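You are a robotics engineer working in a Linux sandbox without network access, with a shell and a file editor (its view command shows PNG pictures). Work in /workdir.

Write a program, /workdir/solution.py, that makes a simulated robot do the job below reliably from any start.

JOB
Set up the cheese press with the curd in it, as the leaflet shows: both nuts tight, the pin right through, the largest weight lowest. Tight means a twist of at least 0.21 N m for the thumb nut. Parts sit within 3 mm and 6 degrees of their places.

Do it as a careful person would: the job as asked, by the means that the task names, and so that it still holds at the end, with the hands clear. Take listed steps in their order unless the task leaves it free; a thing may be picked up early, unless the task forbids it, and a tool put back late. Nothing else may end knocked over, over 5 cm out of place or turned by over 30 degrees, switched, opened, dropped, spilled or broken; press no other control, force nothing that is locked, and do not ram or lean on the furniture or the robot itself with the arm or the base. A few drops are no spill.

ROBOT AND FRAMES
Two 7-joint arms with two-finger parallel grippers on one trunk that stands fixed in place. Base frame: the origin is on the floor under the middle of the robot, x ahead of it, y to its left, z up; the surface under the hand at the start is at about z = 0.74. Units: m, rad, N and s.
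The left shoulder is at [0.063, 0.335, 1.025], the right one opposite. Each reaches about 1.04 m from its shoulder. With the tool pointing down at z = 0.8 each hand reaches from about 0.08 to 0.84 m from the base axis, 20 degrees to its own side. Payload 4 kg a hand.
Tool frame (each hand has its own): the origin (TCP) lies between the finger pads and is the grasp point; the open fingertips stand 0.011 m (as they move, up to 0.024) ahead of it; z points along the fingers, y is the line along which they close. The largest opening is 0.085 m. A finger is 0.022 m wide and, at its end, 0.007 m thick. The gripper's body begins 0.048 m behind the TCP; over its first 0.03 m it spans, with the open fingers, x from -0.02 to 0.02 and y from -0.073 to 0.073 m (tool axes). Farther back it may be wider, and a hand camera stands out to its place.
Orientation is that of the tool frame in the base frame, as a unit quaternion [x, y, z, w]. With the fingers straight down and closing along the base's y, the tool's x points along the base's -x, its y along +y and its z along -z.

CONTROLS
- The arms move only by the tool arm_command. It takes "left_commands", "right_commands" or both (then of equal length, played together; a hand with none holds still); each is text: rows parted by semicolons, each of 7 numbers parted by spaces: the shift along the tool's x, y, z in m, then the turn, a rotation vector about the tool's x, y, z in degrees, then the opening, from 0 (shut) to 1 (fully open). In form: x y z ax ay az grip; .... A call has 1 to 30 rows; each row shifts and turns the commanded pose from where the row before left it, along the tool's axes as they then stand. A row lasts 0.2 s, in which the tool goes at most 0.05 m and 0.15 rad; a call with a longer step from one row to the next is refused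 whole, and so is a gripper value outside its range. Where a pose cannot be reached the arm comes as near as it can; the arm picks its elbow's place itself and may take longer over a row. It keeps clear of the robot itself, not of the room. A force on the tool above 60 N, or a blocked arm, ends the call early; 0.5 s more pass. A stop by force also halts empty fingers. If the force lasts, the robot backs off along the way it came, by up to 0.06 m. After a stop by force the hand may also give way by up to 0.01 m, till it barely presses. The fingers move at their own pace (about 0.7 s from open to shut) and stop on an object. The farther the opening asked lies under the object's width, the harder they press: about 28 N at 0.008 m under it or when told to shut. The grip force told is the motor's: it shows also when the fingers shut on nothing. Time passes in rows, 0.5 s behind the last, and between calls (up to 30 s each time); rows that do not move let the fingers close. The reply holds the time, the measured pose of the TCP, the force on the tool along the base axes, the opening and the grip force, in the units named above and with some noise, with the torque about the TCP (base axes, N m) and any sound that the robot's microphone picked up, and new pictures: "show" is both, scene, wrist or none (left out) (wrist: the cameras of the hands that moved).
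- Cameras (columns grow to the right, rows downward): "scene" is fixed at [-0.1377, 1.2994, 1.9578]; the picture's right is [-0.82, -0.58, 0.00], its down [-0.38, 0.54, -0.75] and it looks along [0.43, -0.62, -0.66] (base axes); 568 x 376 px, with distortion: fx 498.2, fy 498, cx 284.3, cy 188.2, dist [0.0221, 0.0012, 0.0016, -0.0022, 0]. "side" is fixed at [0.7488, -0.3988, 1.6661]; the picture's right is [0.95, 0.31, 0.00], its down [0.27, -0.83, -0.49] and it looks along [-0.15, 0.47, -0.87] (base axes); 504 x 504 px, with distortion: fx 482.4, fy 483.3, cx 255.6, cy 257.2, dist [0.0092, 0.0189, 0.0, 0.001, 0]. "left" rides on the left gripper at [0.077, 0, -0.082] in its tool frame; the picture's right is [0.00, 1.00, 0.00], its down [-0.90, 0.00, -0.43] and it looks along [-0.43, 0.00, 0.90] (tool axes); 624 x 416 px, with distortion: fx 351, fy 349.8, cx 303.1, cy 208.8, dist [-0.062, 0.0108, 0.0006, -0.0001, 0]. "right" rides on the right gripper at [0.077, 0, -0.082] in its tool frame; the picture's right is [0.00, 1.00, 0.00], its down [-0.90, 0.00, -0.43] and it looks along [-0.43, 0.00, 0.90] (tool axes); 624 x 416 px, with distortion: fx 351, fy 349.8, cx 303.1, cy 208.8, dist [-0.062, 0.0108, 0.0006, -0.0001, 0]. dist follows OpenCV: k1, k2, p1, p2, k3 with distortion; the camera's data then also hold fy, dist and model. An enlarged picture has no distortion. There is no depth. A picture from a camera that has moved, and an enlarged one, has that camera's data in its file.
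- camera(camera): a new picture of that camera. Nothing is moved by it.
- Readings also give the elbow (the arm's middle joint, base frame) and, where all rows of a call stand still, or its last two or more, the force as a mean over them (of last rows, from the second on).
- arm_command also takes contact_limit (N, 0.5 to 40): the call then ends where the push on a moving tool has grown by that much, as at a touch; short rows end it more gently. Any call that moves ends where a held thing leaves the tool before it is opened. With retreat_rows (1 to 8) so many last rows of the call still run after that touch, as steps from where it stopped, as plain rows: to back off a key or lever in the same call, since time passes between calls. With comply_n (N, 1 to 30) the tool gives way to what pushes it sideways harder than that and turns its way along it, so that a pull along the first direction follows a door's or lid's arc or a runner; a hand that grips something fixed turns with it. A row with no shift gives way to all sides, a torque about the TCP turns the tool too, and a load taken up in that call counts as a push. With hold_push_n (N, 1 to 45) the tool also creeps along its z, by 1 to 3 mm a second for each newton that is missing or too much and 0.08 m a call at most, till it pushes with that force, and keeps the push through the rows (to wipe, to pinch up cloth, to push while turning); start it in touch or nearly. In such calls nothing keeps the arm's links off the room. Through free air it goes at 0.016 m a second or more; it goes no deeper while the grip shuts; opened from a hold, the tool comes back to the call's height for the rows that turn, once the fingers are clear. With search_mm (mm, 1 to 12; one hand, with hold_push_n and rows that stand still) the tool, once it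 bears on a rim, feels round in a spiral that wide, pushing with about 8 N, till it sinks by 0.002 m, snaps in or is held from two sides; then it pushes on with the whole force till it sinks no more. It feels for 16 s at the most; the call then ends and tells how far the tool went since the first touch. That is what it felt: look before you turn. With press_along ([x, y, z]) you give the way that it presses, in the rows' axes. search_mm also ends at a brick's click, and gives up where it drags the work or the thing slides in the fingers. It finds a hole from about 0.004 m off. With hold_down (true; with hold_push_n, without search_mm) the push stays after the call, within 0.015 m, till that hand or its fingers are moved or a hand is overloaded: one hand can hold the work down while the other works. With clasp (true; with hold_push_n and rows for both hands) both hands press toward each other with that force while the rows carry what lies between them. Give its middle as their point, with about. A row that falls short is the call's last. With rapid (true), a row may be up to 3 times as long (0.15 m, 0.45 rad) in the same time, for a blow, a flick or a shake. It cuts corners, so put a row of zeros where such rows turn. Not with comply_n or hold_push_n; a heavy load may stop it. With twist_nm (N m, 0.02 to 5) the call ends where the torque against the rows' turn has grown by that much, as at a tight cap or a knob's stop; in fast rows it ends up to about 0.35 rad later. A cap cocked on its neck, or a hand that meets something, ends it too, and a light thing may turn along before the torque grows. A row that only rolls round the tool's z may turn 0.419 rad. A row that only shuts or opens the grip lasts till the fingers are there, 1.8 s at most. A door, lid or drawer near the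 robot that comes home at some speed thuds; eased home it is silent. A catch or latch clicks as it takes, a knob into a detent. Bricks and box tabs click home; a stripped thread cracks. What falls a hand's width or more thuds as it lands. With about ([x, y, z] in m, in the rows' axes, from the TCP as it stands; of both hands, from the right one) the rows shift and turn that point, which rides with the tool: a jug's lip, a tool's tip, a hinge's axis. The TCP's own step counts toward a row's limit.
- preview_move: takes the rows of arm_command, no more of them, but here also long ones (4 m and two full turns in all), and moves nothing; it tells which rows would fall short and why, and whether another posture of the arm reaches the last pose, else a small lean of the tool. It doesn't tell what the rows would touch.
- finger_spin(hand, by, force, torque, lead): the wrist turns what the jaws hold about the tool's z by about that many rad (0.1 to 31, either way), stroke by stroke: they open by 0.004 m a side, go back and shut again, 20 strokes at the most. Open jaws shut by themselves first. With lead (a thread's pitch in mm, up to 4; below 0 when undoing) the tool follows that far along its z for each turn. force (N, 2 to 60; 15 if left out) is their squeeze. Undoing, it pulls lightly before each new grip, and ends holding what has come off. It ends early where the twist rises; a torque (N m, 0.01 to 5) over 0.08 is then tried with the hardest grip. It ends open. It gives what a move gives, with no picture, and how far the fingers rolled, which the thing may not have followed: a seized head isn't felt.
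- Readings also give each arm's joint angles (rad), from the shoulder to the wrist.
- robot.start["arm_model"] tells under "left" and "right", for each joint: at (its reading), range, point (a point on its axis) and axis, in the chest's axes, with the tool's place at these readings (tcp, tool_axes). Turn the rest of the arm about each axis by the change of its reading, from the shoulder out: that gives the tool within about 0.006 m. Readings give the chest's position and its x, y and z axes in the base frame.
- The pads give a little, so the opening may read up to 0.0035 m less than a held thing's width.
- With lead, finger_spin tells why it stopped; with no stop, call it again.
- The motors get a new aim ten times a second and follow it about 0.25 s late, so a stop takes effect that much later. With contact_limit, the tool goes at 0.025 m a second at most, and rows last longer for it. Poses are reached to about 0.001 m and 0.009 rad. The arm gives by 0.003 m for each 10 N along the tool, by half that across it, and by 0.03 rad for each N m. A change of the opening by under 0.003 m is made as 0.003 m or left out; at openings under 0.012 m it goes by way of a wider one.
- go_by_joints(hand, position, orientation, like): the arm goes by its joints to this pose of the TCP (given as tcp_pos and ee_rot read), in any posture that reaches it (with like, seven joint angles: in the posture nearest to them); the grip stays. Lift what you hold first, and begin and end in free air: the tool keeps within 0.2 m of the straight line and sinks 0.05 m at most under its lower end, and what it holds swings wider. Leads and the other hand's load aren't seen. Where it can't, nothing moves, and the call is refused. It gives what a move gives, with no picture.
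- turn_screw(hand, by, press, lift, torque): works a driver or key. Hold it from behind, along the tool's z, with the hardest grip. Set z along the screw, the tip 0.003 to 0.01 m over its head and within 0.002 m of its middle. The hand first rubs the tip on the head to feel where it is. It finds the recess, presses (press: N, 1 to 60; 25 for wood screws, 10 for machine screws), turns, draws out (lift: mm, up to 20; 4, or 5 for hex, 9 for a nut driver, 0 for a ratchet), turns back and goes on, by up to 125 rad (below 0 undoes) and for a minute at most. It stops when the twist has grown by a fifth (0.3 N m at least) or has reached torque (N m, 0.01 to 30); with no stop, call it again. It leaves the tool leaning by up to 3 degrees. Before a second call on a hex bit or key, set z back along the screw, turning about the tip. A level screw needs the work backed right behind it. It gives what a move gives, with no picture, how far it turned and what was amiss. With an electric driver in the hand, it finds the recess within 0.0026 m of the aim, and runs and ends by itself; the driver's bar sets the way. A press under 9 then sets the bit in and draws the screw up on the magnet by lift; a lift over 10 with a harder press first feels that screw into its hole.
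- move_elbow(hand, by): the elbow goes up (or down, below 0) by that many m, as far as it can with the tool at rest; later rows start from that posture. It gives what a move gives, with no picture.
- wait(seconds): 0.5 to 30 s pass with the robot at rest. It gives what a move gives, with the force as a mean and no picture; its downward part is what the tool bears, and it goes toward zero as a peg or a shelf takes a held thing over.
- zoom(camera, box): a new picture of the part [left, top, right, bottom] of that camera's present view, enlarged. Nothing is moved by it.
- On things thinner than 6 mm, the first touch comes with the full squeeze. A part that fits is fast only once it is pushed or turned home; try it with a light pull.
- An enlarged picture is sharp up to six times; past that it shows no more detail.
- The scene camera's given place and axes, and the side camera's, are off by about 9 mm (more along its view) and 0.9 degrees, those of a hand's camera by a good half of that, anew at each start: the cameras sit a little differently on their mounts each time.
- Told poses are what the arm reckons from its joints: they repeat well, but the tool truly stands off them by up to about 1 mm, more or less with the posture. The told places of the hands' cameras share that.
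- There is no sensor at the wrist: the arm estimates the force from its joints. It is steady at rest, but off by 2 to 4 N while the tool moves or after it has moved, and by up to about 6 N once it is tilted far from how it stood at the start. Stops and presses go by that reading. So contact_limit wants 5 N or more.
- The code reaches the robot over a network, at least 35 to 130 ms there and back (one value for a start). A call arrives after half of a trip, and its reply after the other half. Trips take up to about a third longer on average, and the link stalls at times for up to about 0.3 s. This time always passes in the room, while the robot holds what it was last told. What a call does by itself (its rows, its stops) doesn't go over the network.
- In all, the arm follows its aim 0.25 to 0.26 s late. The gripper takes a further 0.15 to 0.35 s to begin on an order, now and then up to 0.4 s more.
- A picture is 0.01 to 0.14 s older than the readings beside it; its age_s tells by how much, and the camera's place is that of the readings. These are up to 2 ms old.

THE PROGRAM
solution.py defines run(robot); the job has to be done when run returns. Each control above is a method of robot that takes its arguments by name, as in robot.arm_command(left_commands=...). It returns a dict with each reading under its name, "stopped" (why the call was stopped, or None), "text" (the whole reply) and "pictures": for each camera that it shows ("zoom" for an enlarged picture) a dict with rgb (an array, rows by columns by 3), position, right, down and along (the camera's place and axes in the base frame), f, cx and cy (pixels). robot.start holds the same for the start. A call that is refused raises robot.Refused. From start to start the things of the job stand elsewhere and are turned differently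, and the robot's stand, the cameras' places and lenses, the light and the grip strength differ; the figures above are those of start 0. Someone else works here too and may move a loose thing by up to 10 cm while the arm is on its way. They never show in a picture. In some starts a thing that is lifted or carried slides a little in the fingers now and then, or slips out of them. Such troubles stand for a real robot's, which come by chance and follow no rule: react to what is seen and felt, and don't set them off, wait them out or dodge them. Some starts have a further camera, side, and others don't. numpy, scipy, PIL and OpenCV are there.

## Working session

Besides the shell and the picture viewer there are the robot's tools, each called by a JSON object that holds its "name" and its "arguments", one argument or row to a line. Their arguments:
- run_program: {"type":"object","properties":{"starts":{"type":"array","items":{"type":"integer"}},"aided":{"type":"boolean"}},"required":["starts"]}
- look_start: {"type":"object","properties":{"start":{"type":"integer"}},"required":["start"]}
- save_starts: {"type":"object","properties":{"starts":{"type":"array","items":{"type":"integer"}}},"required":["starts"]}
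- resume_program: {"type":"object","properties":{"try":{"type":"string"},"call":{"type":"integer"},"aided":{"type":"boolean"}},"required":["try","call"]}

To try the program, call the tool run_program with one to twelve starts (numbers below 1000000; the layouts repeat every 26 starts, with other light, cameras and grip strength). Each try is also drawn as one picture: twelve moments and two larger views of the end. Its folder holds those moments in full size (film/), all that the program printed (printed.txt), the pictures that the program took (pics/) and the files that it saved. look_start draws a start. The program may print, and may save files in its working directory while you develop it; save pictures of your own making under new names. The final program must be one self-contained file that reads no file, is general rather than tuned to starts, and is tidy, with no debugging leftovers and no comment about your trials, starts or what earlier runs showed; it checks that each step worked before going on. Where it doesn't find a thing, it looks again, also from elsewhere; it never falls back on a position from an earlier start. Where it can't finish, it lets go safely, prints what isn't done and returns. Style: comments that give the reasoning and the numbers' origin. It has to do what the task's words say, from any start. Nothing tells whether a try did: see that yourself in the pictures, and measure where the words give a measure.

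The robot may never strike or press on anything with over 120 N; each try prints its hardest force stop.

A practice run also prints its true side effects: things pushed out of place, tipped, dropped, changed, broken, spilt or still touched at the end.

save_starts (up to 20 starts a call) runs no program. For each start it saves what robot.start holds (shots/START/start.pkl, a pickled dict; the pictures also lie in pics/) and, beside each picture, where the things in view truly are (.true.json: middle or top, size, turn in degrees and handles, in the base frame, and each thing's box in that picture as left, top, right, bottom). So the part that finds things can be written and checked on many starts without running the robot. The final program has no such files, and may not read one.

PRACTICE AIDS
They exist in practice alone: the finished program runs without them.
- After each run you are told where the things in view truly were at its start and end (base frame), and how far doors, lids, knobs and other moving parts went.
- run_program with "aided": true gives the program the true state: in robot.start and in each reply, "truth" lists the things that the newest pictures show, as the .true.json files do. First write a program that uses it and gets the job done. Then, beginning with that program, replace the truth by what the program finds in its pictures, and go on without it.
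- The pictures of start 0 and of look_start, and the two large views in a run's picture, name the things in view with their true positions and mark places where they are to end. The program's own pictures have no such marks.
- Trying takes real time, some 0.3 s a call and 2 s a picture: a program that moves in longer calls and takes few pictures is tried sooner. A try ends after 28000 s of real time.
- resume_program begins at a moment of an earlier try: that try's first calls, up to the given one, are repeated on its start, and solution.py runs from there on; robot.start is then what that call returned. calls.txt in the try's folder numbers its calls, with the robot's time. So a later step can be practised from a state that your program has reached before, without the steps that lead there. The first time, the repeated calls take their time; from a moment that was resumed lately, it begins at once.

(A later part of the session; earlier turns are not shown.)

```bash
cd /workdir && cat src/70_job.py
```

```text
# ---------------------------------------------------------------- the job

def keep_turn(name, pose, like):
    """The pose among those that look the same which is turned most like another."""
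    if name not in ROUND:
        return pose
    change = pose[:3, :3].T @ like[:3, :3]
    return pose @ level(0, math.atan2(change[1, 0] - change[0, 1], change[0, 0] + change[1, 1]))


def stops(bench, name, turn, room=30 * MM):
    """Free places on the table, in the middle of the arms' reach, where a part can be set down turned like so."""
    shape, others = SHAPES[name], bench.others(name)
    rest = resting(name, turn)
    rest = shifted(rest, -apply(rest, shape.middle) * [1, 1, 0])
    middle = np.array([0.5, bench.poses["base"][1, 3]])
    places = sorted(itertools.product(np.arange(0.4, 0.66, 0.02), np.arange(-0.4, 0.52, 0.02)),
                    key=lambda place: np.linalg.norm(place - middle))
    for yaw in [0] if name in ROUND and upright(rest) else np.arange(12) * 30 * DEG:
        for place in places:
            pose = level([*place, 0], yaw) @ rest
            if (bench.table.find_simplex(apply(pose, shape.wires[::5])[:, :2]) >= 0).all() \
                    and clearance(shape, pose, others, room) >= room:
                yield pose
                break


def plan(bench, name, detour=False):
    """The grip for a part's next move, if there is one, and whether that move ends on its seat."""
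    start, goals = bench.poses[name], alike(name, bench.seat(name))
    grip = functools.partial(best_grip, bench.hands, name, [TABLE_TOP, *bench.others(name)])
    direct = best = grip(start, goals, True)
    limit = math.inf if detour else direct.cost - 5  # setting it down on the way has to be worth the trouble

    def by_way_of(turn, room, onward):
        nonlocal best, limit
        for stop in stops(bench, name, turn, room) if limit > 0 else ():
            second = onward(stop)
            first = second.hand and grip(start, alike(name, stop), False, limit - second.cost)
            if first and first.hand:
                best, limit = first, first.cost + second.cost

    def to_seat(stop):
        return grip(stop, goals, True, limit)

    def to_its_feet(stop):
        heading = 0 if name in ROUND else yaw_of(stop)
        return grip(stop, alike(name, level(stop[:3, 3] * [1, 1, 0], heading) @ usual_rest(name)), False, limit)

    for room in (30 * MM, 60 * MM, 90 * MM):  # a leaning hand needs more room
        if room == 30 * MM or not best.hand:
            by_way_of(usual_rest(name)[:3, :3], room, to_seat)
    if not (best.hand or any(to_seat(stop).hand for stop in stops(bench, name, usual_rest(name)[:3, :3]))):
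        raise Trouble(f"neither hand can get at the place for the {name}")
    # One move turns a part by little more than a right angle, and only where there is room. So one that
    # is upside down or hemmed in is first laid on its side in the open.
    for room in (60 * MM, 30 * MM):
        if not best.hand and name in TUMBLES:
            sides = [turn for turn in TUMBLES[name] if abs(turn[2, 2]) < 0.5]
            by_way_of(max(sides, key=lambda turn: turn[2] @ start[2, :3]), room, to_its_feet)
    return best, best is direct


def rake(bench, name):
    """Draw a part out from where the jaws cannot get round it, with the shut fingers pressed on its top."""
    shape, pose, others = SHAPES[name], bench.poses[name], bench.others(name)
    points = apply(pose, shape.wires)
    height = points[:, 2].max()
    top = np.array([*points[points[:, 2] > height - 2 * MM, :2].mean(0), height + fingertip(0)])
    headings = np.arange(24) * 15 * DEG
    way = max((spin(Z * heading) @ X * 0.05 for heading in headings),
              key=lambda way: sum(clearance(shape, shifted(pose, share * way), others, 0.05) for share in (0.2, 0.5, 1)))
    options = []
    # A part may roll under the fingers, so they stand as far back on it as the room allows.
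    for share, heading in itertools.product((-0.08, 0, 0.08, 0.16), headings):
        tool = frame(top + share * way, pointing(-Z, heading))
        crowded = max(crowding(shifted(tool, part * way), 0, others) for part in (0, 0.5, 1))
        options += [(crowded + 20 * share + effort(hand, tool, way)[0], hand, tool) for hand in bench.hands]
    cost, hand, tool = min(options, key=lambda option: option[0])
    if cost == math.inf or clearance(shape, shifted(pose, 8 * MM * Z), others, 0.05) >= 0.05:
        raise Trouble(f"neither hand can get at the {name}")
    print(f"the {name} is hemmed in; drawing it out")
    bench.use(hand)
    hand.grip(0)
    bench.travel(hand, shifted(tool, 25 * MM * Z))
    hand.move(shifted(tool, 4 * MM * Z), step=4 * MM, contact_limit=7)
    hand.settle(shifted(tool, 4 * MM * Z))
    pressed = shifted(tool, -2 * MM * Z)  # the arm gives 3 mm for 10 N
    trace("at", name, hand, tool)
    hand.move(pressed, shifted(pressed, way), step=3 * MM)
    trace("raked", name, hand, shifted(tool, way))
    hand.move(shifted(hand.pose, 45 * MM * Z), step=0.015)
    hand.grip(OPEN)
    bench.places[name] = apply(bench.poses.pop(name), shape.middle) + way


def in_hand(hand, name, view, others):
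    """Measure how a part lies between the pads; it can slide along them and swing about the closing line."""
    shape, held = hand.load
    tool = hand.pose
    pivot = apply(inverse(held), Z * (fingertip(hand.width) - 5 * MM))
    x, y, z = tool[:3, :3].T
    rocking = [x * DEG] if name in ("dish", "curd", "plunger") else []  # on the others it would not show
    slight = Freedom([x * MM, y * MM, z * MM], [y * DEG, *rocking], pivot)
    wide = Freedom([x * 8 * MM, z * 8 * MM], [y * 14 * DEG], pivot)
    fit = refine([(view, shape)], tool @ held, slight, others, (6, 4, 3, 2, 1.5, 1.2))
    slid = refine([(view, shape)], locate([(view, shape)], tool @ held, wide, others).pose, slight, others)
    fit = slid if slid.support > fit.support + 0.08 else fit
    trace("held", name, fit, tool @ held, view, others, tool)
    if fit.support < 0.4:
        raise Trouble(f"the {name} is not seen between the fingers")
    hand.load = (shape, inverse(tool) @ fit.pose)


def pick(bench, name, grip):
    hand, hold, shape = grip.hand, grip.hold, SHAPES[name]
    views = []

    def tool():
        return keep_turn(name, bench.poses[name], grip.take) @ inverse(grip.held)

    def look(shift):
        views.append(hand.look(apply(bench.poses[name], shape.wires[::5]), shift))
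        # One picture does for a thing that stands on the table, since its height is known.
        bench.measure(name, views[-1:] if upright(bench.poses[name]) else views, shift)

    bench.use(hand, hold)
    points = apply(bench.poses[name], shape.wires[::3])
    bench.travel(hand, bench.vantage(hand, tool(), points[points[:, 2] > points[:, 2].mean()]))
    look(10 * MM)
    above = 22 * MM
    while bench.room(hand, shifted(tool(), above * Z), 12 * MM) < 12 * MM and above < 80 * MM:
        above += 4 * MM
    bench.travel(hand, shifted(tool(), above * Z))
    look(4 * MM)
    if hand.move(shifted(tool(), (above - 6 * MM) * Z), tool(), step=4 * MM, contact_limit=7):
        raise Trouble(f"the fingers met something beside the {name}")
    hand.settle(tool(), 0.8 * MM)
    trace("at", name, hand, tool())
    hand.origin = keep_turn(name, bench.poses[name], grip.take)
    held = inverse(hand.pose) @ hand.origin
    held[1, 3] = grip.held[1, 3]  # the pads centre it
    if name == "curd":
        # 7 mm of squash take about 3 N: enough to carry it and well under the 7 N that dent it. The
        # fingers only close smoothly in one go, so for a softer curd they open and begin again.
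        for squash in (7, 8, 9):
            hand.grip(hold.opening)
            hand.grip(hold.width - squash * MM)
            if hand.steady_squeeze() > 2.2:
                break
        shape = curd_shape(hand.width / MM + 1.3)
    else:
        hand.grip(hold.width - 12 * MM)
    trace("shut", name, hand, tool())
    if not hand.holding() or not -(12 if name == "curd" else 3.5) * MM < hand.width - hold.width < 2.5 * MM:
        raise Trouble(f"the fingers did not close on the {name}")
    hand.load = (shape, held)
    del bench.poses[name]
    in_its_hole = name == "pin" and gap(hand.origin, bench.seat(name)) < PARTS[name].depth
    out = -PARTS[name].depth * bench.seat(name)[:3, 2] if in_its_hole else 25 * MM * Z
    if hand.move(shifted(hand.pose, out), step=8 * MM):
        raise Trouble(f"the {name} did not come free: {hand.reply['stopped']}")


def let_go(bench, name, hand):
    bench.poses[name] = hand.pose @ hand.load[1]
    hand.load = None
    hand.grip(hand.hold.opening)


def slide_in(hand, goal, way, sway=0 * X):
    """Go on to a pose with care, slowest at first and at last; tell how far short of it a touch came.

    Swaying over the first millimetres finds an opening that has no chamfer.
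    """
    length = (goal[:3, 3] - hand.pose[:3, 3]) @ way
    gone, poses = 0.0, []
    while gone < length:
        swaying = sway.any() and gone < 8 * MM
        gone = min(gone + (0.5 if swaying else 2 if gone < 9 * MM or gone > length - 7 * MM else 5) * MM, length)
        poses.append(shifted(goal, (gone - length) * way + swaying * math.cos(len(poses) * math.pi / 2) * sway))
    hand.play(poses + [goal], contact_limit=7)
    return (goal[:3, 3] - hand.pose[:3, 3]) @ way


def set_down(bench, name, hand, pose):
    """Stand a part on the table. If it is not seen in the hand, the touch alone finds the table."""
    bench.travel(hand, shifted(pose, 25 * MM * Z) @ inverse(hand.load[1]))
    with contextlib.suppress(Trouble):
        in_hand(hand, name, hand.look(apply(hand.pose @ hand.load[1], hand.load[0].wires[::5]), 8 * MM), bench.others())
    hand.move(shifted(pose, 14 * MM * Z) @ inverse(hand.load[1]), step=6 * MM, contact_limit=7)
    slide_in(hand, shifted(pose, -MM * Z) @ inverse(hand.load[1]), -Z)
    let_go(bench, name, hand)
    bench.poses[name] = pose


def arm_gap(bench, view, extra=()):
    """How far the arm stands before its seat, from a close picture of the fork, in which it can slide and swing."""
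    seat = bench.seat("arm")
    free = Freedom([seat[:3, 0] * 7 * MM, seat[:3, 1] * MM], [Z * 4 * DEG])
    fit = locate([(view, SHAPES["arm"])], seat, free, [*bench.others("arm"), *extra])
    trace("measure", "arm", fit, seat, view, [*bench.others("arm"), *extra])
    trace("text", "arm", "gap %.1f" % ((fit.pose - seat)[:3, 3] @ seat[:3, 0] / MM))
    return (fit.pose - seat)[:3, 3] @ seat[:3, 0] if fit.support > 0.45 else math.inf


def feed(bench, hand, tool):
    """Bring the pin's tip through the fork and the arm's eye into the last hole; tell whether it went.

    tool gives the hand's pose for a distance from the seat. The loose press gives way at 3 N, too little to
    be felt, so it is looked at every 7 mm. The fingers may hide the fork, but the board shows round them.
    """
    def board():
        return bench.refit("base", [hand.picture()], 8 * MM, 3 * DEG, hand.carried())

    start, known, first = bench.seat("pin"), bench.poses["base"], board()
    for _ in range(8):
        back = (tool(0) - hand.pose)[:3, 3] @ start[:3, 2]
        if back < PARTS["pin"].early + 2 * MM:
            return True
        hand.move(tool(max(back - 7 * MM, PARTS["pin"].early)), step=2 * MM, contact_limit=7)
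        if first is not None and (pose := board()) is not None:
            bench.put("base", pose @ inverse(first) @ known)
        trace("text", "pin", "back %.1f" % (back / MM), "gave", np.round((bench.seat("pin") - start)[:3, 3] / MM, 1), hand.force)
        if gap(bench.seat("pin"), start) > 7 * MM:
            break
    return False


def put_in(bench, name, grip, nudge):
    """Bring a held part onto its seat, aiming a nudge beside it, and let go; where it sticks, keep hold."""
    hand, part = grip.hand, PARTS[name]

    def seat():
        return keep_turn(name, bench.seat(name), grip.put)

    def way():
        return seat()[:3, :3] @ part.way

    def tool(back):
        return shifted(seat(), -back * way()) @ inverse(hand.load[1])

    def look(*points):
        view = hand.look(np.vstack([apply(hand.pose @ hand.load[1], hand.load[0].wires[::5]), *points]), 8 * MM)
        in_hand(hand, name, view, bench.others())
        return view

    marks = apply(bench.poses[part.on], part.marks)
    bench.travel(hand, bench.vantage(hand, tool(0), marks))
    view = look(marks)
    bench.measure(part.on, [view], 6 * MM, 3 * DEG, hand.carried())
    if name == "pin" and arm_gap(bench, view, hand.carried()) > 2 * MM:  # the tip would miss the eye's chamfer at 3 mm
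        bench.press.remove("arm")
        raise Trouble("the arm has moved in its fork")
    # The arm has 0.4 mm to the fork's back wall, so it goes in 3 mm before it and is drawn back later.
    x, y = seat()[:3, :2].T * MM
    ahead, sway, slack = (3 * x, 1.3 * y, 8 * MM) if name == "arm" else (0 * x, 0 * y, 2.3 * MM)
    aside = ahead + nudge[0] * x + nudge[1] * y
    bench.travel(hand, shifted(tool(part.depth + 12 * MM), aside))
    look()
    over = shifted(tool(part.depth + 4 * MM), aside)
    hand.move(over, step=4 * MM)
    hand.settle(over, points=apply(hand.load[1] @ inverse(part.seat), part.marks))
    trace("over", name, hand, over)
    short = math.inf
    if name != "pin" or feed(bench, hand, lambda back: shifted(tool(back), aside)):
        goal = shifted(tool(part.early or -1 * MM), aside)
        short = slide_in(hand, goal, way(), sway)
        trace("in", name, hand, goal, short)
        with contextlib.suppress(Trouble):  # it may have slid in the pads instead of going in
            look()
    trace("true", name, hand, tool(0))
    if max(short, (tool(part.early)[:3, 3] - hand.pose[:3, 3]) @ way()) - MM > slack:
        print(f"the {name} stuck short of its seat")
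        hand.move(shifted(over, -8 * MM * way()), step=8 * MM)
        return False
    let_go(bench, name, hand)
    bench.poses[name] = shifted(seat(), ahead)
    return True


def inspect(bench, name, hand):
    """Make sure that a part stands on its seat, by one picture of both from over the opened fingers."""
    part, shape = PARTS[name], SHAPES[name]
    hand.move(shifted(hand.pose, 45 * MM * Z), step=0.015)
    marks = apply(bench.poses[part.on], part.marks)
    view = hand.look(np.vstack([apply(bench.poses[name], shape.wires[::5]), marks]), 8 * MM)
    host, pose = bench.refit(part.on, [view], 3 * MM, 2 * DEG), bench.refit(name, [view], 5 * MM, 2 * DEG)
    if pose is None:
        raise Trouble(f"the {name} is not seen on its seat")
    off = pose[:3, 3] - (bench.seat(name) if host is None else host @ part.seat)[:3, 3]
    trace("text", name, "off seat", np.round(off @ bench.poses["base"][:3, :3] / MM, 1))
    if np.linalg.norm(off) > (5.2 if name == "curd" else 3.2) * MM:  # the curd has 2 mm of room all round
        raise Trouble(f"the {name} stands {np.linalg.norm(off) / MM:.0f} mm off its seat")


def draw_back(bench):
    """Take the arm where it has settled on the plunger and slide it to the fork's back wall, in line with the holes."""
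    grip = best_grip(bench.hands, "arm", [TABLE_TOP, *bench.others("arm")], bench.seat("arm"), [bench.seat("arm")], True)
    hand = grip.hand
    if not hand:
        raise Trouble("neither hand can get at the arm")

    def tool(ahead, above=0.0):
        return bench.seat("arm") @ frame((ahead, 0, above)) @ inverse(grip.held)

    bench.use(hand, grip.hold)
    for _ in range(4):
        marks = apply(bench.poses["rail"], PARTS["arm"].marks)
        bench.travel(hand, bench.vantage(hand, tool(0), marks))
        view = hand.look(marks, 15 * MM)
        bench.measure("rail", [view], 6 * MM, 3 * DEG)
        ahead = arm_gap(bench, view)
        if ahead < MM:
            return
        if ahead == math.inf:
            break
        bench.travel(hand, tool(ahead, 22 * MM))
        if hand.move(tool(ahead, 12 * MM), tool(ahead), step=8 * MM, contact_limit=7):
            raise Trouble("the fingers met something beside the arm")
        hand.grip(0)
        goal = hand.pose @ inverse(tool(ahead)) @ tool(-0.4 * MM, 0.5 * MM)
        hand.move(goal, step=MM)
        hand.settle(goal)
        hand.grip(hand.hold.opening)
    raise Trouble("the arm does not lie at the back of its fork")


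def push_home(bench, hands):
    """Push the pin in up to its head with the shut fingers. Held fast, it may bind and take the press along."""
    seat, shape = bench.seat("pin"), SHAPES["pin"]
    grip = best_grip(hands, "pin", [TABLE_TOP, *bench.others("pin")], seat, [seat], True)
    if not grip.hand:
        raise Trouble("neither hand can get at the pin")
    hand, tool, way = grip.hand, grip.put @ inverse(grip.held), seat[:3, 2]
    # The fingertips' leading edge is rounded off over 5 mm, so it goes 4 mm under the middle of the head's end.
    edge = apply(tool, [math.copysign(11 * MM, tool[:3, 0] @ way), 0, fingertip(0)])
    tool = shifted(tool, apply(seat, -18 * MM * Z) - 4 * MM * Z - edge)
    while clearance(hand_shape(0, 0), tool, [(shape, seat)], MM) < -0.1 * MM:
        tool = shifted(tool, -0.5 * MM * way)
    bench.use(hand, grip.hold)
    bench.travel(hand, shifted(tool, -(PARTS["pin"].early + 8 * MM) * way))
    hand.grip(0)
    slide_in(hand, shifted(tool, MM * way), way)
    trace("pushed", "pin", hand, tool)
    hand.move(shifted(tool, -4 * MM * way))
    hand.grip(grip.hold.opening)
    bench.poses["pin"] = seat
    return hand


def seated(bench, name, pose):
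    """Whether a part is at its seat; a nut need only be on its stud, the arm in its fork and the pin in the last hole."""
    error = inverse(keep_turn(name, bench.seat(name), pose)) @ pose
    sag = PARTS[name].early if name == "pin" else 6 * MM * ("weight" in name)  # the curd gives under the weights
    rise = THREAD * ("nut" in name)
    wide = 7 * MM if name in ("arm", "curd") or "nut" in name else 2.5 * MM
    tall = 5 * MM if name == "curd" else 2.5 * MM  # only its top shows in the mould
    return (np.linalg.norm(error[:2, 3]) < wide and -sag - tall < error[2, 3] < rise + tall
            and np.linalg.norm(turn_of(error)) < 5 * DEG)


def advance(bench, name, detour):
    """Do the next move of a part: to a better place on the table, or onto its seat, where it joins the press."""
    hand = None
    if name == "pin" and not bench.close_up(name, bench.poses[name]):  # too thin to be made out from high up
        raise Trouble("the pin is not where it was")
    if not seated(bench, name, bench.poses[name]):
        grip, direct = plan(bench, name, detour)
        hand = grip.hand
        if not hand:
            return rake(bench, name)
        trace("plan", name, grip, direct)
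        pick(bench, name, grip)
        if not direct:
            return set_down(bench, name, hand, grip.put)
        if not any(put_in(bench, name, grip, nudge) for nudge in ((0, 0), (0, 0), (1, 1), (-1, -1))):
            raise Trouble(f"the {name} does not go in")
    if "nut" in name:  # one that was found on its stud may be a millimetre lower than it looks
        hand = screw_down(bench, name, THREAD if hand else (bench.poses[name] - bench.seat(name))[2, 3] - MM)
    if name == "pin":
        hand = push_home(bench, [hand] if hand else bench.hands)
    if name == "arm":
        draw_back(bench)
    elif hand:
        inspect(bench, name, hand)
    bench.poses[name] = bench.seat(name)
    bench.press.append(name)


def free_hands(bench, name):
    """Leave both hands empty and clear of the work."""
    for hand in bench.hands:
        if hand.load and hand.holding():
            # It goes back where it came from, unless that was on top of something.
            back = hand.origin
            if apply(back, SHAPES[name].wires)[:, 2].min() > TABLE + 8 * MM:
                back = min(stops(bench, name, back[:3, :3]), default=back,
                           key=lambda stop: np.linalg.norm(turn_of(keep_turn(name, stop, back) @ inverse(back))))
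            with contextlib.suppress(Trouble):
                set_down(bench, name, hand, keep_turn(name, back, hand.origin))
        if hand.load:
            let_go(bench, name, hand)
        if hand.hold and bench.room(hand, hand.pose, 15 * MM) < 15 * MM:
            hand.grip(max(hand.hold.opening, hand.opening))
            hand.move(shifted(hand.pose, 45 * MM * Z), step=0.015)


def review(bench):
    """See whether the press has moved and whether the part put in last is still on its seat."""
    base, last = bench.poses["base"], bench.press[-1]
    views = bench.around(apply(base, 0.03 * Z), 0.34, 0.2)
    pose = bench.refit("base", views, 15 * MM, 6 * DEG)
    if pose is None:
        fit = best_of(bench.find("base", views, [[usual_rest("base")]], base[:3, 3], 0.15))
        pose = fit.pose if fit.support > 0.4 else base
    bench.put("base", pose)
    if last != "base" and bench.match(last, views, bench.poses[last], 5 * MM).support < 0.3:
        bench.press.remove(last)
        bench.places[last] = bench.poses.pop(last)[:3, 3]


def assemble(bench):
    """Put the parts in by the leaflet's order, taking up each anew after whatever goes wrong."""
    moves = collections.Counter()
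    while name := next((name for name in PARTS if name not in bench.press), None):
        moves[name] += 1
        if moves[name] > 10:
            raise Trouble(f"the {name} could not be put in")
        trace("step", name, bench)
        try:
            for hand in bench.hands:
                bench.untwist(hand)
            if name not in bench.poses:
                bench.seek(name, bench.places.get(name))
            advance(bench, name, moves[name] % 4 == 0)  # what keeps failing is tried from a better place
            if "nut" in name and name in bench.press:  # the base may have turned a little with it
                review(bench)
        except (Trouble, bench.robot.Refused) as trouble:
            print(f"{trouble}; looking again")
            free_hands(bench, name)
            if name in bench.poses and name not in bench.press:
                bench.places[name] = apply(bench.poses.pop(name), SHAPES[name].middle)
            with contextlib.suppress(Trouble):
                review(bench)


def begin(bench):
    for hand in bench.hands:
        calibrated = hand.calibrate()
        hand.move(shifted(hand.pose, 0.05 * Z))
        with contextlib.suppress(bench.robot.Refused):
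            hand.unwind(hand.home)
        if not (calibrated or hand.calibrate()):  # now against another background
            raise Trouble(f"the {hand.side} camera does not show its fingers")
    bench.survey()
    # The nuts are alike, so each goes to the nearer stud.
    nuts = [name for name in PARTS if "nut" in name and name in bench.poses]
    poses = min(itertools.permutations(bench.poses[name] for name in nuts),
                key=lambda poses: sum(gap(bench.seat(name), pose) ** 2 for name, pose in zip(nuts, poses)))
    bench.poses.update(zip(nuts, poses))
```

```bash
cd /workdir && cat src/40_hand.py && cat src/80_run.py src/00_head.py && grep -n "pin" src/20_parts.py
```

```text
# ---------------------------------------------------------------- hands

OPEN = 85 * MM
UPPER_ARM, FOREARM, WRIST = 0.421, 0.314, 0.31  # from the arm model; WRIST is from the wrist's centre to the TCP
LONGEST_STRETCH = 0.724  # shoulder to wrist; 11 mm short of the straight arm
LARGEST_BEND = 112 * DEG  # the wrist bends 117 degrees
LARGEST_ROLL = 160 * DEG  # the last joint turns 175 degrees either way

Posture = collections.namedtuple("Posture", "stretch heading lean elbow bend roll")


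class Trouble(Exception):
    """A step did not go as it should."""


def fingertip(width):
    """How far the fingertips stand ahead of the TCP: the pads swing on links of 57 mm."""
    return math.sqrt((57.15 * MM) ** 2 - (width / 2 - 4.9 * MM) ** 2) - 32.5 * MM


@functools.lru_cache(maxsize=None)
def hand_shape(opening, margin, whole=True):
    """The hand in its tool frame at an opening in mm, or only what stands before its own camera.

    The margin thickens all but the pads, whose place is known best.
    """
    shape = Shape(5)
    half, tip = opening / 2, fingertip(opening * MM) / MM

    def block(xs, ys, zs):
        shape.box(*((min(span) - margin, max(span) + margin) for span in (xs, ys, zs)))

    # The linkage widens from just behind the pad to its knuckle.
    heel, knuckle = np.array([half + 32, tip - 40]), np.array([63 + opening / 7.5, -58 - opening / 4])
    for side in (-1, 1):
        shape.box((-11, 11), (side * half, side * (half + 7.5)), (tip - 38, tip))
        shape.box((-8, 8), (side * (half + 7), side * (half + 13.5)), (tip - 38, tip - 5))
        block((-14, 14), (side * (half + margin), side * (half + 22)), (tip - 50, tip - 34))
        for k in range(3):
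            z = (heel + (knuckle - heel) * k / 3)[1]
            y = max((heel + (knuckle - heel) * (k + 1) / 3)[0], heel[0])
            block((-19, 19), (side * (half * (2 - k) / 3 + margin), side * y), (-100, z))
    block((-30, 30), (-42, 42), (-100, -48))  # palm
    if whole:
        block((-38, 38), (-38, 38), (-200, -100))  # wrist
        block((-54, -30), (-20, 20), (-122, -83))  # plug
        block((38, 99), (-16, 16), (-124, -80))  # camera on its stalk
        block((34, 77), (-48, 48), (-171, -137))  # bar on the wrist
    return shape


def pad_edges():
    """The edges of the open pads that the hand's own camera sees sharply (mm, tool frame)."""
    shape = Shape(0.5)
    for side in (-1, 1):
        def at(x, y, z):
            return x, side * (42.55 + y), 10 + z

        shape.box((-11, 11), (side * 42.55, side * 49.55), (-27, 7), edges=False)
        for y in (0.98, 6.05):
            shape.line(at(12.1, y, -36), at(12.1, y, -5))
        shape.line(at(12.1, 1.5, -37.8), at(12.1, 7, -37.8)).line(at(9.5, 1.5, -0.66), at(9.5, 7, -0.66))
        shape.line(at(-11, 0, -35), at(-11, 0, -5)).line(at(-7, -0.13, 0), at(7, -0.13, 0))
    return shape


def pointing(along, heading):
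    """Orientation of a tool along a direction: leaned there from straight down with its x at a heading."""
    axis = np.cross(-Z, along)
    lean = spin(axis * math.atan2(np.linalg.norm(axis), -along[2]) / max(np.linalg.norm(axis), 1e-9))
    return lean @ spin(Z * heading) @ np.diag([1.0, -1.0, -1.0])


def camera_pose(picture):
    u, _, vt = np.linalg.svd(np.c_[picture["right"], picture["down"], picture["along"]])
    return frame(picture["position"], u @ vt)


class Hand:
    """One arm with its gripper and its camera."""

    def __init__(self, robot, side):
        self.robot, self.side = robot, side
        self.note(robot.start)
        model = robot.start["arm_model"][side]
        chest = frame(robot.start["chest position"], np.array(robot.start["chest axes"]).T)
        self.shoulder = apply(chest, [*model["point"][0][:2], model["point"][1][2]])
        self.heading_sign = np.sign(model["axis"][0][2])  # the arms are mirror images
        self.roll_sign = np.sign(np.dot(model["axis"][6], model["tool_axes"][2]))
        outward = np.sign(self.shoulder[1])
        self.home = frame(self.shoulder + (0.38, outward * 0.21, 0.03), pointing(-Z, outward * 0.4))  # out of the way
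        self.lens = robot.start["pictures"][side]
        self.picture_size = np.array(self.lens["rgb"].shape[1::-1])
        self.told_mount = inverse(self.pose) @ camera_pose(self.lens)
        self.mount = self.told_mount
        self.opening = min(self.width, OPEN)  # what the fingers were last told
        self.load = None  # shape and pose in the tool frame of what they hold
        self.hold = self.origin = None  # how they took it, and from where

    def note(self, reply):
        def reading(name):
            return np.array(reply[f"{self.side}_{name}"], float)

        self.reply = reply
        self.pose = frame(reading("tcp_pos"), Rotation.from_quat(reading("ee_rot")).as_matrix())
        self.force, self.torque = reading("ft_force"), reading("wrist_torque")
        self.width, self.squeeze = float(reading("gripper_width")), float(reading("grasp_force"))
        self.joints = reading("joint angles")

    def holding(self):
        """Empty fingers reach the opening asked without any force, or press on each other."""
        return self.squeeze > 0.8 and self.width > MM

    def carried(self, tool=None):
        """The load, if there is one, as a shape and its pose in the room."""
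        return [(self.load[0], (self.pose if tool is None else tool) @ self.load[1])] if self.load else []

    # ------------------------------------------------------------ reach

    def posture(self, pose):
        """What a tool pose asks of this arm with its elbow up.

        heading is that of the wrist from the shoulder and lean that of the upper arm from the vertical.
        The roll is zero with the camera on the side away from the shoulder.
        """
        along = pose[:3, 2]
        reach = pose[:3, 3] - WRIST * along - self.shoulder
        stretch, heading = np.linalg.norm(reach), math.atan2(reach[1], reach[0])
        rise = math.asin(reach[2] / stretch)
        at_shoulder, at_wrist = (math.acos(np.clip((a * a + stretch ** 2 - b * b) / (2 * a * stretch), -1, 1))
                                 for a, b in ((UPPER_ARM, FOREARM), (FOREARM, UPPER_ARM)))
        forearm = spin(Z * heading) @ [math.cos(rise - at_wrist), 0, math.sin(rise - at_wrist)]
        return Posture(stretch, heading, math.pi / 2 - rise - at_shoulder, at_shoulder + at_wrist,
                       math.acos(forearm @ along), yaw_of(pointing(along, heading).T @ pose[:3, :3]))

    def strain(self, pose):
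        """What a pose costs this arm; infinite where it is out of reach.

        With the upper arm upright the first and third joints line up, and the shoulder may flip over.
        """
        stretch, _, lean, _, bend, roll = self.posture(pose)
        if not 0.31 < stretch < LONGEST_STRETCH or lean < 5 * DEG or bend > LARGEST_BEND or abs(roll) > LARGEST_ROLL:
            return math.inf
        excess = [(stretch - 0.69) / 0.02, (0.38 - stretch) / 0.03, (20 * DEG - lean) / (10 * DEG),
                  (abs(roll) - 120 * DEG) / (30 * DEG)]
        return float(np.sum(np.maximum(excess, 0) ** 2))

    def between(self, start, goal):
        """The tool's pose at a share of the way; it swings round the side on which the last joint can follow."""
        change = goal[:3, :3] @ start[:3, :3].T
        swing = math.atan2(change[1, 0] - change[0, 1], change[0, 0] + change[1, 1])
        if abs(swing) > 20 * DEG:
            joint = self.roll_sign * self.joints[6]
            before, after = self.posture(start), self.posture(goal)
            roll = before.roll
            if gap(start, self.pose) < 0.3 and abs(roll) > 130 * DEG:
                roll = joint + wrap(roll - joint)
            expected = after.heading - before.heading - (after.roll - roll)
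            swing = expected + wrap(swing - expected)
        rest = turn_of(start[:3, :3].T @ spin(-Z * swing) @ goal[:3, :3])

        def at(share, straighten):
            pose = frame(start[:3, 3] + share * (goal[:3, 3] - start[:3, 3]),
                         spin(Z * swing * share) @ start[:3, :3] @ spin(rest * share))
            bow = np.cross(pose[:3, 2], unit(start[:3, 2] + share * (goal[:3, 2] - start[:3, 2])))
            return turned(pose, straighten * bow, pose[:3, 3])

        def beyond_reach(straighten):
            return sum(self.strain(shifted(at(share, straighten), rise * Z)) == math.inf
                       for share in np.linspace(0.1, 0.9, 9) for rise in (0, 0.1))

        # A leaning tool that swings round keeps its load level, but may point back at the robot on the way,
        # which puts the wrist out of reach. It is then straightened as much as it takes.
        straighten = min((0, 0.5, 1), key=beyond_reach) if abs(swing) > 20 * DEG else 0
        return functools.partial(at, straighten=straighten), abs(swing) + np.linalg.norm(rest)

    # ------------------------------------------------------------ moves

    def play(self, items, start=None, **options):
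        """Send a row for each pose or opening; tell why the robot stopped, if it did.

        Rows are steps from the arm's last aim. Reckoned from where the tool truly is, they make up for
        what it fell short; reckoned from the last aim, given as start, they keep a push as it is.
        """
        rows, last = [], self.pose if start is None else start
        for item in items:
            pose, self.opening = (item, self.opening) if np.ndim(item) else (last, item)
            step, last = inverse(last) @ pose, pose
            rows.append(" ".join(f"{v:.6f}" for v in (*step[:3, 3], *turn_of(step) / DEG, self.opening / OPEN)))
        for first in range(0, len(rows), 30):
            self.note(self.robot.arm_command(**{f"{self.side}_commands": "; ".join(rows[first:first + 30])}, **options))
            if self.load and not self.holding():
                raise Trouble(f"the {self.side} hand lost what it held")
            if self.reply["stopped"]:
                break
        return self.reply["stopped"]

    def move(self, *goals, step=0.04, alarms=2, **options):
        """Go through poses in rows of at most step; a last still row lets the lagging arm catch up.

        The robot also stops for a load that has only stirred between the fingers, and is then sent on.
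        """
        poses = [self.pose]
        for goal in goals:
            at, angle = self.between(poses[-1], goal)
            count = math.ceil(max(gap(poses[-1], goal) / step, angle / 0.14, 1))
            poses += [at((k + 1) / count) for k in range(count)]
        stopped = self.play(poses[1:] + poses[-1:], **options)
        if alarms and "left the tool" in (stopped or ""):
            passed = np.argmin([np.linalg.norm(pose - self.pose) for pose in poses[:-1]])
            return self.move(*poses[passed + 1:], step=step, alarms=alarms - 1, **options)
        return stopped

    def unwind(self, goal):
        """Go to a pose in free air by the joints, ending with the elbow up and the shoulder untwisted."""
        _, heading, lean, elbow, bend, roll = self.posture(goal)
        like = [self.heading_sign * heading, lean, 0, elbow, 0, bend, self.roll_sign * roll]
        self.note(self.robot.go_by_joints(hand=self.side, position=goal[:3, 3].tolist(), like=[float(v) for v in like],
                                          orientation=Rotation.from_matrix(goal[:3, :3]).as_quat().tolist()))

    def settle(self, goal, within=0.4 * MM, points=((0, 0, 0),)):
        """Friction leaves the joints up to a millimetre short; asking again for the rest makes that up.

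        What counts is how far some points of the tool frame stand off across the tool.
        """
        for _ in range(4):
            if np.linalg.norm((apply(inverse(goal) @ self.pose, points) - points)[:, :2], axis=1).max() < within:
                break
            self.move(goal)

    def grip(self, opening):
        """A row that only moves the fingers lasts until they are there."""
        self.play([min(max(opening, 0), OPEN)])

    def steady_squeeze(self):
        """On something soft the fingers may hunt to and fro for a few seconds; tell the force that they end with."""
        readings = []
        for _ in range(12):
            self.note(self.robot.wait(seconds=0.5))
            readings.append((self.width, self.squeeze))
            widths, squeezes = np.transpose(readings[-4:])
            if len(widths) == 4 and np.ptp(widths) < 0.7 * MM:
                break
        return squeezes.mean()

    # ------------------------------------------------------------ camera

    def fingers(self):
        return hand_shape(round(self.width / MM), 1, False)

    def view(self, picture):
        view = View(picture, self.pose @ self.mount)
        view.screens.append((self.fingers(), self.pose))
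        return view

    def pixels(self, tool, points):
        """Where points would show in the plain picture from a tool pose, and their pixels per metre."""
        local = apply(inverse(tool @ self.mount), points)
        scale = self.lens["f"] / np.maximum(local[:, 2:], 0.02)
        return [self.lens["cx"], self.lens["cy"]] + local[:, :2] * scale, scale

    def picture(self):
        return self.view(self.robot.camera(camera=self.side)["pictures"][self.side])

    def enlarged(self, box):
        return self.robot.zoom(camera=self.side, box=[int(v) for v in box])["pictures"]["zoom"]

    def look(self, points, margin):
        """A picture enlarged on these points and a margin round them."""
        pixels, scale = self.pixels(self.pose, points)
        size = self.picture_size
        low, high = np.clip([(pixels - margin * scale).min(0), (pixels + margin * scale).max(0)], 0, size)
        span = size * max(((high - low) / size).max(), 1 / 6)
        corner = np.clip((low + high - span) / 2, 0, size - span)
        return self.view(self.enlarged([*corner, *(corner + span)]))

    def calibrate(self):
        """The camera sits some millimetres off its told place; the open pads in its picture show how."""
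        if self.width < OPEN - MM:
            self.grip(OPEN)
        size = np.tile(self.picture_size, 2)
        boxes = [(0.06, 0.615, 0.445, 1), (0.53, 0.615, 0.915, 1)]
        sights = [(View(self.enlarged(size * box), self.told_mount), pad_edges()) for box in boxes]
        # The error scatters by about 3 mm across the view and 7 mm along it; four times that is searched.
        right, down, along = self.told_mount[:3, :3].T * MM
        rough, fine = Freedom([12 * right, 12 * down, 5 * along]), Freedom(np.eye(3) * 2 * MM, np.eye(3) * 0.02)

        def best(guesses):
            fits = (refine(sights, guess, fine, (), (8, 6, 4, 3, 2, 2, 1.5, 1, 1)) for guess in guesses)
            return max(fits, key=lambda fit: fit.support * fit.seen)

        fit = best(locate(sights, frame(depth * along), rough).pose for depth in range(-28, 29, 7))
        # The pads tell a roll about the view least well, so that is tried both ways.
        fit = best(turned(fit.pose, unit(along) * roll * DEG, fit.pose[:3, 3]) for roll in (0, -0.5, 0.5))
        self.mount = inverse(fit.pose) @ self.told_mount
        return fit.support > 0.6
def run(robot):
    bench = Bench(robot)
    try:
        begin(bench)
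        assemble(bench)
    except (Trouble, robot.Refused) as trouble:
        print(f"{trouble}; not done: {', '.join(name for name in PARTS if name not in bench.press)}")
    else:
        print("the cheese press is set up")
    for hand in bench.hands:
        with contextlib.suppress(Trouble, robot.Refused):
            bench.park(hand)
"""Set up the cheese press as its leaflet shows."""

import collections
import contextlib
import copy
import functools
import itertools
import math

import cv2
import numpy as np
from scipy import ndimage
from scipy.spatial import Delaunay, cKDTree
from scipy.spatial.transform import Rotation

PIXEL_CENTRE = 0.5

52:def pin_shape():
84:    """A wooden stand with a socket and a cradle for the pin. It is not needed, but is in the way."""
105:    "pin": pin_shape(),
114:    """A way to pinch a part. Lengths are given in millimetres and kept in metres, directions in the part's frame.
117:    spots  where it may be pinched, the best first
182:    # The pin goes in from the side with the label, with the pads behind the face of its head. Where its
184:    "pin": Part("rail", (-117.3, -16, 53), 42, [(x, y, 65) for x in (-137, -106) for y in (-16, 16)],
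```

```bash
cd /workdir && tail -30 runs/054/trace.txt; cat dev/final.sh
```

```text
#!/bin/bash
cd /workdir
python - <<'P'
import glob
text='\n\n\n'.join(open(f).read().strip('\n') for f in sorted(glob.glob('src/*.py')))+'\n'
text=''.join(l for l in text.splitlines(True) if 'trace(' not in l)
open('solution.py','w').write(text)
P
python -m py_compile solution.py && wc -l solution.py; python -m pyflakes solution.py 2>/dev/nulltail: cannot open 'runs/054/trace.txt' for reading: No such file or directory
```

```bash
cd /workdir && ls runs | tail -8; ls runs/054* | head -30; tail -30 runs/054*/trace.txt; sed -n 45,62p src/20_parts.py; sed -n 108,192p src/20_parts.py
```

```text
049_start50
050_start33
051_start33
052_start110
052_start125
052_start128
053_start125
054_start33
calls.txt
film
film.png
log.pkl
pics
printed.txt
snaps.pkl
solution.py
t001_615_measure_pin.jpg
t002_615_measure_pin.jpg
t003_615_measure_pin.jpg
t004_621_measure_pin.jpg
t005_621_measure_pin.jpg
t006_621_measure_pin.jpg
t007_643_measure_pin.jpg
t008_643_measure_pin.jpg
t009_643_measure_pin.jpg
t010_649_measure_pin.jpg
t011_649_measure_pin.jpg
t012_649_measure_pin.jpg
t013_668_measure_pin.jpg
t014_668_measure_pin.jpg
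t015_668_measure_pin.jpg
t016_674_measure_pin.jpg
t017_674_measure_pin.jpg
t018_674_measure_pin.jpg
t019_678_measure_pin.jpg
t020_680_measure_pin.jpg
t021_685_held_pin.jpg
t022_695_measure_pin.jpg
#775 survey pin: 0.16 493 [768.7 -83.1 749.2] yaw -1 tilt 83
#775 survey pin: 0.13 370 [765.4 -83.2 753.7] yaw -1 tilt 78
#775 survey pin: 0.33 62 [726.9 -73.2 747.5] yaw 5 tilt 87
#775 survey pin: 0.65 714 [726.0 -98.8 907.2] yaw -110 tilt 88
#775 survey pin: 0.22 349 [715.6 -60.6 786.1] yaw 82 tilt 92
#775 survey pin: 0.20 807 [762.2 -95.9 770.7] yaw 38 tilt 82
#775 survey pin: 0.24 851 [762.0 -83.9 774.5] yaw -80 tilt 82
#775 survey pin: 0.35 72 [727.6 -78.6 743.1] yaw 2 tilt 81
#775 measure pin: 0.57 714 [0.1 -0.4 -0.2] [-6.5 1.0 -0.5] z 167.2 tilt 87.9
#775 measure pin: 0.57 714 [0.1 -0.4 -0.2] [-6.5 1.0 -0.5] z 167.2 tilt 87.9
#775 measure pin: 0.57 714 [0.1 -0.4 -0.2] [-6.5 1.0 -0.5] z 167.2 tilt 87.9
#775 measure rail: 0.85 1334 [0.4 0.4 0.0] [0.0 0.0 -0.2] z 115.0 tilt 0.0
#781 survey pin: 0.18 365 [716.3 -59.2 769.4] yaw -4 tilt 92
#781 survey pin: 0.17 544 [733.1 -50.5 768.3] yaw -6 tilt 92
#781 survey pin: 0.17 550 [733.0 -50.7 769.1] yaw -16 tilt 92
#781 survey pin: 0.20 83 [718.5 -54.6 751.6] yaw -5 tilt 102
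#781 survey pin: 0.63 717 [725.9 -98.9 907.8] yaw -107 tilt 88
#781 survey pin: 0.23 362 [716.0 -58.7 777.7] yaw 81 tilt 92
#781 survey pin: 0.18 255 [734.5 -49.8 758.0] yaw 118 tilt 85
#781 survey pin: 0.18 576 [734.1 -57.1 779.0] yaw -83 tilt 92
#781 survey pin: 0.25 196 [717.1 -53.2 760.0] yaw 77 tilt 94
#781 measure pin: 0.55 717 [-0.1 -0.1 0.6] [-0.3 -0.3 -0.1] z 167.8 tilt 88.2
#781 measure pin: 0.55 717 [-0.1 -0.1 0.6] [-0.3 -0.3 -0.1] z 167.8 tilt 88.2
#781 measure pin: 0.55 717 [-0.1 -0.1 0.6] [-0.3 -0.3 -0.1] z 167.8 tilt 88.2
#781 measure rail: 0.83 1333 [-0.0 0.1 0.0] [0.0 0.0 0.1] z 115.0 tilt 0.0
#785 pushed pin: t 1871 off [-0.4 -0.1 1.0] [-0.0 -0.2 -0.1] F [2.3 -3.0 3.3] w 0.0 sq 34 
#789 measure rail: 0.93 102 [-0.5 0.2 0.0] [0.0 0.0 -0.0] z 115.0 tilt 0.0
#789 measure pin: 0.66 244 [1.1 0.5 2.6] [-0.0 0.1 -0.7] z 170.6 tilt 89.9
#789 text pin: off seat [ 0.2 -1.6  2.6]
SEATED


def polygon(sides, radius, phase=0.0):
    angles = (np.arange(sides + 1) + phase) * 2 * math.pi / sides
    return list(zip(radius * np.cos(angles), radius * np.sin(angles)))


def pin_shape():
    """Origin where the shaft leaves the eight-sided head; the shaft points along z."""
    shape = Shape(0.8).rod((0, 38), 3, bevel=(None, None)).rod((-18, 0), 7.5, edges=False).ring((0, 0, 42), 1.5)
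    corners = polygon(8, 7.5 / math.cos(math.pi / 8), 0.5)
    for z in (-18, 0):
        shape.line(*[(x, y, z) for x, y in corners])
    for x, y in corners[:-1]:
        shape.line((x, y, -18), (x, y, 0))
    return shape


    "small weight": weight_shape(18.5),
}
ROUND = set(SHAPES) - {"leaflet", "holder", "base", "rail", "arm"}  # their turn about their own z does not matter


class Hold:
    """A way to pinch a part. Lengths are given in millimetres and kept in metres, directions in the part's frame.

    width  its size between the pads, which close along line
    spots  where it may be pinched, the best first
    dip    how far beyond a spot the fingertips may reach in the direction down
    lean   how far the tool may lean from down about the closing line, in degrees
    play   the room between it and each open pad
    aside  how far a leaning pad may be moved sideways for its lower corner to cover the spot
    sides  where the hand's camera may be: 1 is the part's -x side and -1 the other
    """

    def __init__(self, width, spots, dip, lean=45, play=8, aside=6, sides=(1,), line=Y, down=-Z):
        self.width, self.spots, self.dip, self.aside = width * MM, np.array(spots) * MM, dip * MM, aside * MM
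        self.leans = [angle * DEG for angle in np.arange(-180, 180, 7.5) if abs(angle) <= lean]
        self.opening = min(width + 2 * play, 85) * MM
        self.sides, self.line, self.down = sides, line, down


class Part:
    """Where a part belongs and how it gets there. Lengths are given in millimetres and kept in metres.

    on, seat  the thing that locates it, and its origin's place in that thing's frame
    depth     how far it slides along way, a direction of its own, from the first possible touch to its seat
    marks     the points of that thing which have to be seen for aiming
    holds     the first is for putting it in, the others only for moving it or turning it over
    early     how far short of its seat the fingers let go
    """

    def __init__(self, on, seat, depth, marks, *holds, early=0, turn=None, way=-Z):
        self.on, self.seat, self.depth = on, frame(np.array(seat) * MM, turn), depth * MM
        self.marks, self.holds, self.early, self.way = np.array(marks) * MM, holds, early * MM, way


def circle(radius, z, x=0):
    return [(x + u, v, z) for u, v in polygon(8, radius)[:-1]]


def nut(x):
    return Part("base", (x, 0, 129), 16, circle(4, 145, x), Hold(27.4, [(0, 0, 9.4)], 7, play=6, aside=0),
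                Hold(27.4, [(0, 0, 9.4)], 7, lean=180, play=6, aside=10), early=6)


def weight(radius, below):
    return Part("arm", (267.5, 0, 12 + below), 46 - below, circle(4, 58, 267.5), Hold(2 * radius, [(0, 0, 6)], 3.7))


# In the leaflet's order.
PARTS = {
    # The dish is wider than the jaws open, so it is taken by its wall.
    "dish": Part("base", (0, 0, 15), 5, circle(49.5, 20), Hold(4, [(0, 45, 14)], 6, lean=20, play=5, sides=(1, -1))),
    "mould": Part("dish", (0, 0, 4), 5, circle(29.3, 9), Hold(67, [(0, 0, 43), (0, 0, 51)], 8, play=5),
                  Hold(67, [(0, 0, 35)], 15, lean=100, play=5),
                  Hold(58, [(-27, 0, 29)], 14, lean=20, play=5, sides=(1, -1), line=Z, down=X)),
    "curd": Part("mould", (0, 0, 5), 53, circle(31, 58), Hold(56, [(0, 0, 34)], 6, lean=25),
                 Hold(56, [(0, 0, 24)], 18, lean=100), early=27),
    "follower": Part("mould", (0, 0, 47), 11, circle(31, 58), Hold(26, [(0, 0, 20)], 6),
                     Hold(58, [(0, 0, 6)], 9, lean=180, play=6)),
    # The fork puts the rail's centre of mass near x = -56, and it would block a camera on its side.
    "rail": Part("base", (0, 0, 115), 30, circle(4, 145, -64) + circle(4, 145, 64),
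                 Hold(32, [(-48, 0, 7), (-32, 0, 7), (-64, 0, 7)], 4.7, sides=(-1,)),
                 Hold(31.7, [(-121, 0, 49)], 20, lean=100, play=6, sides=(1, -1), line=X)),
    "first nut": nut(-64),
    "second nut": nut(64),
    "plunger": Part("rail", (0, 0, -21), 35, circle(7.8, 14), Hold(24, [(0, 0, 55)], 11, lean=55),
                    Hold(12, [(0, 0, 20), (0, 0, 32)], 18, lean=180, play=6)),
    "arm": Part("rail", (-117.3, 0, 41), 24, [(x, y, 65) for x in (-129, -106) for y in (-7, 7)],
                Hold(12, [(66, 0, 10), (80, 0, 10), (110, 0, 10), (150, 0, 10)], 7.5, lean=55),
                Hold(8, [(267.5, 0, 40)], 20, lean=120, play=6, sides=(1, -1), line=X)),
    # The pin goes in from the side with the label, with the pads behind the face of its head. Where its
    # head cannot be got at, it is first moved by its shaft or by its two ends.
    "pin": Part("rail", (-117.3, -16, 53), 42, [(x, y, 65) for x in (-137, -106) for y in (-16, 16)],
                Hold(15, [(0, 0, -13.5), (0, 0, -18), (0, 0, -21.5)], 5.3, play=6, aside=0, sides=(1, -1), down=X),
                Hold(6, [(0, 0, 15), (0, 0, 22), (0, 0, 29)], 5.3, play=4, aside=0, sides=(1, -1), down=X),
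                Hold(60, [(0, 0, 12)], 5.3, play=5, aside=7, sides=(1, -1), line=Z, down=X),
                early=15, turn=np.c_[-Z, -X, Y], way=Z),
    "large weight": weight(27, 0),
    "middle weight": weight(22.5, 12),
    "small weight": weight(18.5, 24),
}
```

```bash
cd /workdir && grep -n "pin" runs/054*/trace.txt | grep -v "survey" | tail -42; cat runs/054*/printed.txt | tail
```

```text
89:#685 held pin: 0.92 273 [-0.5 -0.4 1.0] [0.0 0.4 -0.0] z 34.5 tilt 79.9
99:#695 measure pin: 0.64 1010 [1.8 2.3 -4.8] [-7.9 4.5 0.5] z 7.2 tilt 89.1
100:#695 measure pin: 0.64 1010 [1.8 2.3 -4.8] [-7.9 4.5 0.5] z 7.2 tilt 89.1
101:#695 measure pin: 0.64 1010 [1.8 2.3 -4.8] [-7.9 4.5 0.5] z 7.2 tilt 89.1
102:#695 plan pin: left relay cost 0.3 lean 0 take [544.3 45.1 81.6] put [562.1 47.6 23.8]
103:#698 measure pin: 0.71 360 [-1.2 -0.9 3.3] [-2.0 1.1 -0.2] z 10.9 tilt 91.4
104:#700 measure pin: 0.72 714 [0.6 0.9 -2.3] [2.7 -1.5 0.0] z 8.0 tilt 88.3
105:#702 at pin: t 1667 off [0.4 -0.4 -0.1] [0.2 0.1 -0.2] F [0.2 -0.3 -1.4] w 27.4 sq 0 
106:#703 shut pin: t 1668 off [0.4 -0.4 1.1] [0.2 0.1 0.2] F [0.4 -0.5 -1.3] w 14.8 sq 44 
107:#706 held pin: 0.91 222 [-2.1 0.0 4.0] [-0.0 3.2 0.0] z 28.9 tilt 93.2
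117:#715 measure pin: 0.63 1004 [1.1 -2.2 0.4] [0.6 0.3 0.3] z 7.7 tilt 89.4
118:#715 measure pin: 0.63 1004 [1.1 -2.2 0.4] [0.6 0.3 0.3] z 7.7 tilt 89.4
119:#715 measure pin: 0.63 1004 [1.1 -2.2 0.4] [0.6 0.3 0.3] z 7.7 tilt 89.4
120:#715 plan pin: right direct cost 3.0 lean 23 take [585.1 58.5 107.8] put [626.1 50.5 24.0]
121:#719 measure pin: 0.86 356 [-0.4 0.2 -0.8] [-0.3 -0.2 -0.1] z 7.0 tilt 89.7
122:#721 measure pin: 0.81 678 [0.0 0.1 0.6] [0.7 0.4 -0.0] z 7.4 tilt 88.9
123:#722 at pin: t 1716 off [-0.4 0.4 -0.3] [-0.1 -0.1 0.1] F [1.3 -3.7 0.7] w 26.6 sq 0 
124:#723 shut pin: t 1717 off [-0.4 0.4 -0.1] [-0.0 0.0 0.0] F [1.2 -3.7 0.9] w 14.8 sq 43 
125:#726 held pin: 0.90 169 [0.3 -0.1 -0.4] [0.0 -1.0 0.0] z 206.4 tilt 88.8
129:#728 held pin: 0.96 168 [0.3 0.0 -0.2] [-0.0 0.4 -0.0] z 167.4 tilt 90.3
130:#733 over pin: t 1731 off [0.0 0.2 0.2] [-0.1 -0.5 -0.3] F [0.2 -2.7 0.8] w 14.8 sq 44 
133:#736 text pin: back 46.0 gave [-0.  0.  0.] [ 1.1 -3.3  1.4]
135:#738 text pin: back 38.8 gave [-0.2 -0.2  0. ] [ 3.  -3.3  1.8]
137:#740 text pin: back 32.8 gave [-0.1 -0.3  0. ] [ 2.4 -0.9  3.6]
139:#742 text pin: back 26.0 gave [-0.4 -0.2  0. ] [ 2.2 -2.6  4.5]
141:#744 text pin: back 18.0 gave [-0.6  0.5  0. ] [ 2.2 -1.5  5.5]
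142:#745 in pin: t 1742 off [0.5 -0.6 0.2] [0.1 -0.0 -0.4] F [1.5 -2.6 4.7] w 14.8 sq 44  0.5
143:#746 held pin: 0.89 147 [0.2 -0.0 -0.5] [0.0 -1.7 0.0] z 168.4 tilt 88.3
144:#746 true pin: t 1742 off [16.0 -0.9 0.3] [0.1 1.7 -0.4] F [1.5 -2.6 4.7] w 14.8 sq 44 
145:#751 pushed pin: t 1750 off [3.2 -1.0 2.5] [0.2 -0.1 -0.0] F [-0.7 -4.2 0.6] w 0.0 sq 35 stopped in row 10 
147:#755 measure pin: 0.60 247 [3.9 -0.4 1.3] [-0.0 -0.2 -1.6] z 169.4 tilt 90.2
148:#755 text pin: off seat [ 0.1 -6.   1.4]
149:the pin stands 6 mm off its seat; looking again
161:#775 measure pin: 0.57 714 [0.1 -0.4 -0.2] [-6.5 1.0 -0.5] z 167.2 tilt 87.9
162:#775 measure pin: 0.57 714 [0.1 -0.4 -0.2] [-6.5 1.0 -0.5] z 167.2 tilt 87.9
163:#775 measure pin: 0.57 714 [0.1 -0.4 -0.2] [-6.5 1.0 -0.5] z 167.2 tilt 87.9
174:#781 measure pin: 0.55 717 [-0.1 -0.1 0.6] [-0.3 -0.3 -0.1] z 167.8 tilt 88.2
175:#781 measure pin: 0.55 717 [-0.1 -0.1 0.6] [-0.3 -0.3 -0.1] z 167.8 tilt 88.2
176:#781 measure pin: 0.55 717 [-0.1 -0.1 0.6] [-0.3 -0.3 -0.1] z 167.8 tilt 88.2
178:#785 pushed pin: t 1871 off [-0.4 -0.1 1.0] [-0.0 -0.2 -0.1] F [2.3 -3.0 3.3] w 0.0 sq 34 
180:#789 measure pin: 0.66 244 [1.1 0.5 2.6] [-0.0 0.1 -0.7] z 170.6 tilt 89.9
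181:#789 text pin: off seat [ 0.2 -1.6  2.6]
[621] the pin is hemmed in; drawing it out
[649] the pin is hemmed in; drawing it out
[755] the pin stands 6 mm off its seat; looking again
[789] SEATED
```

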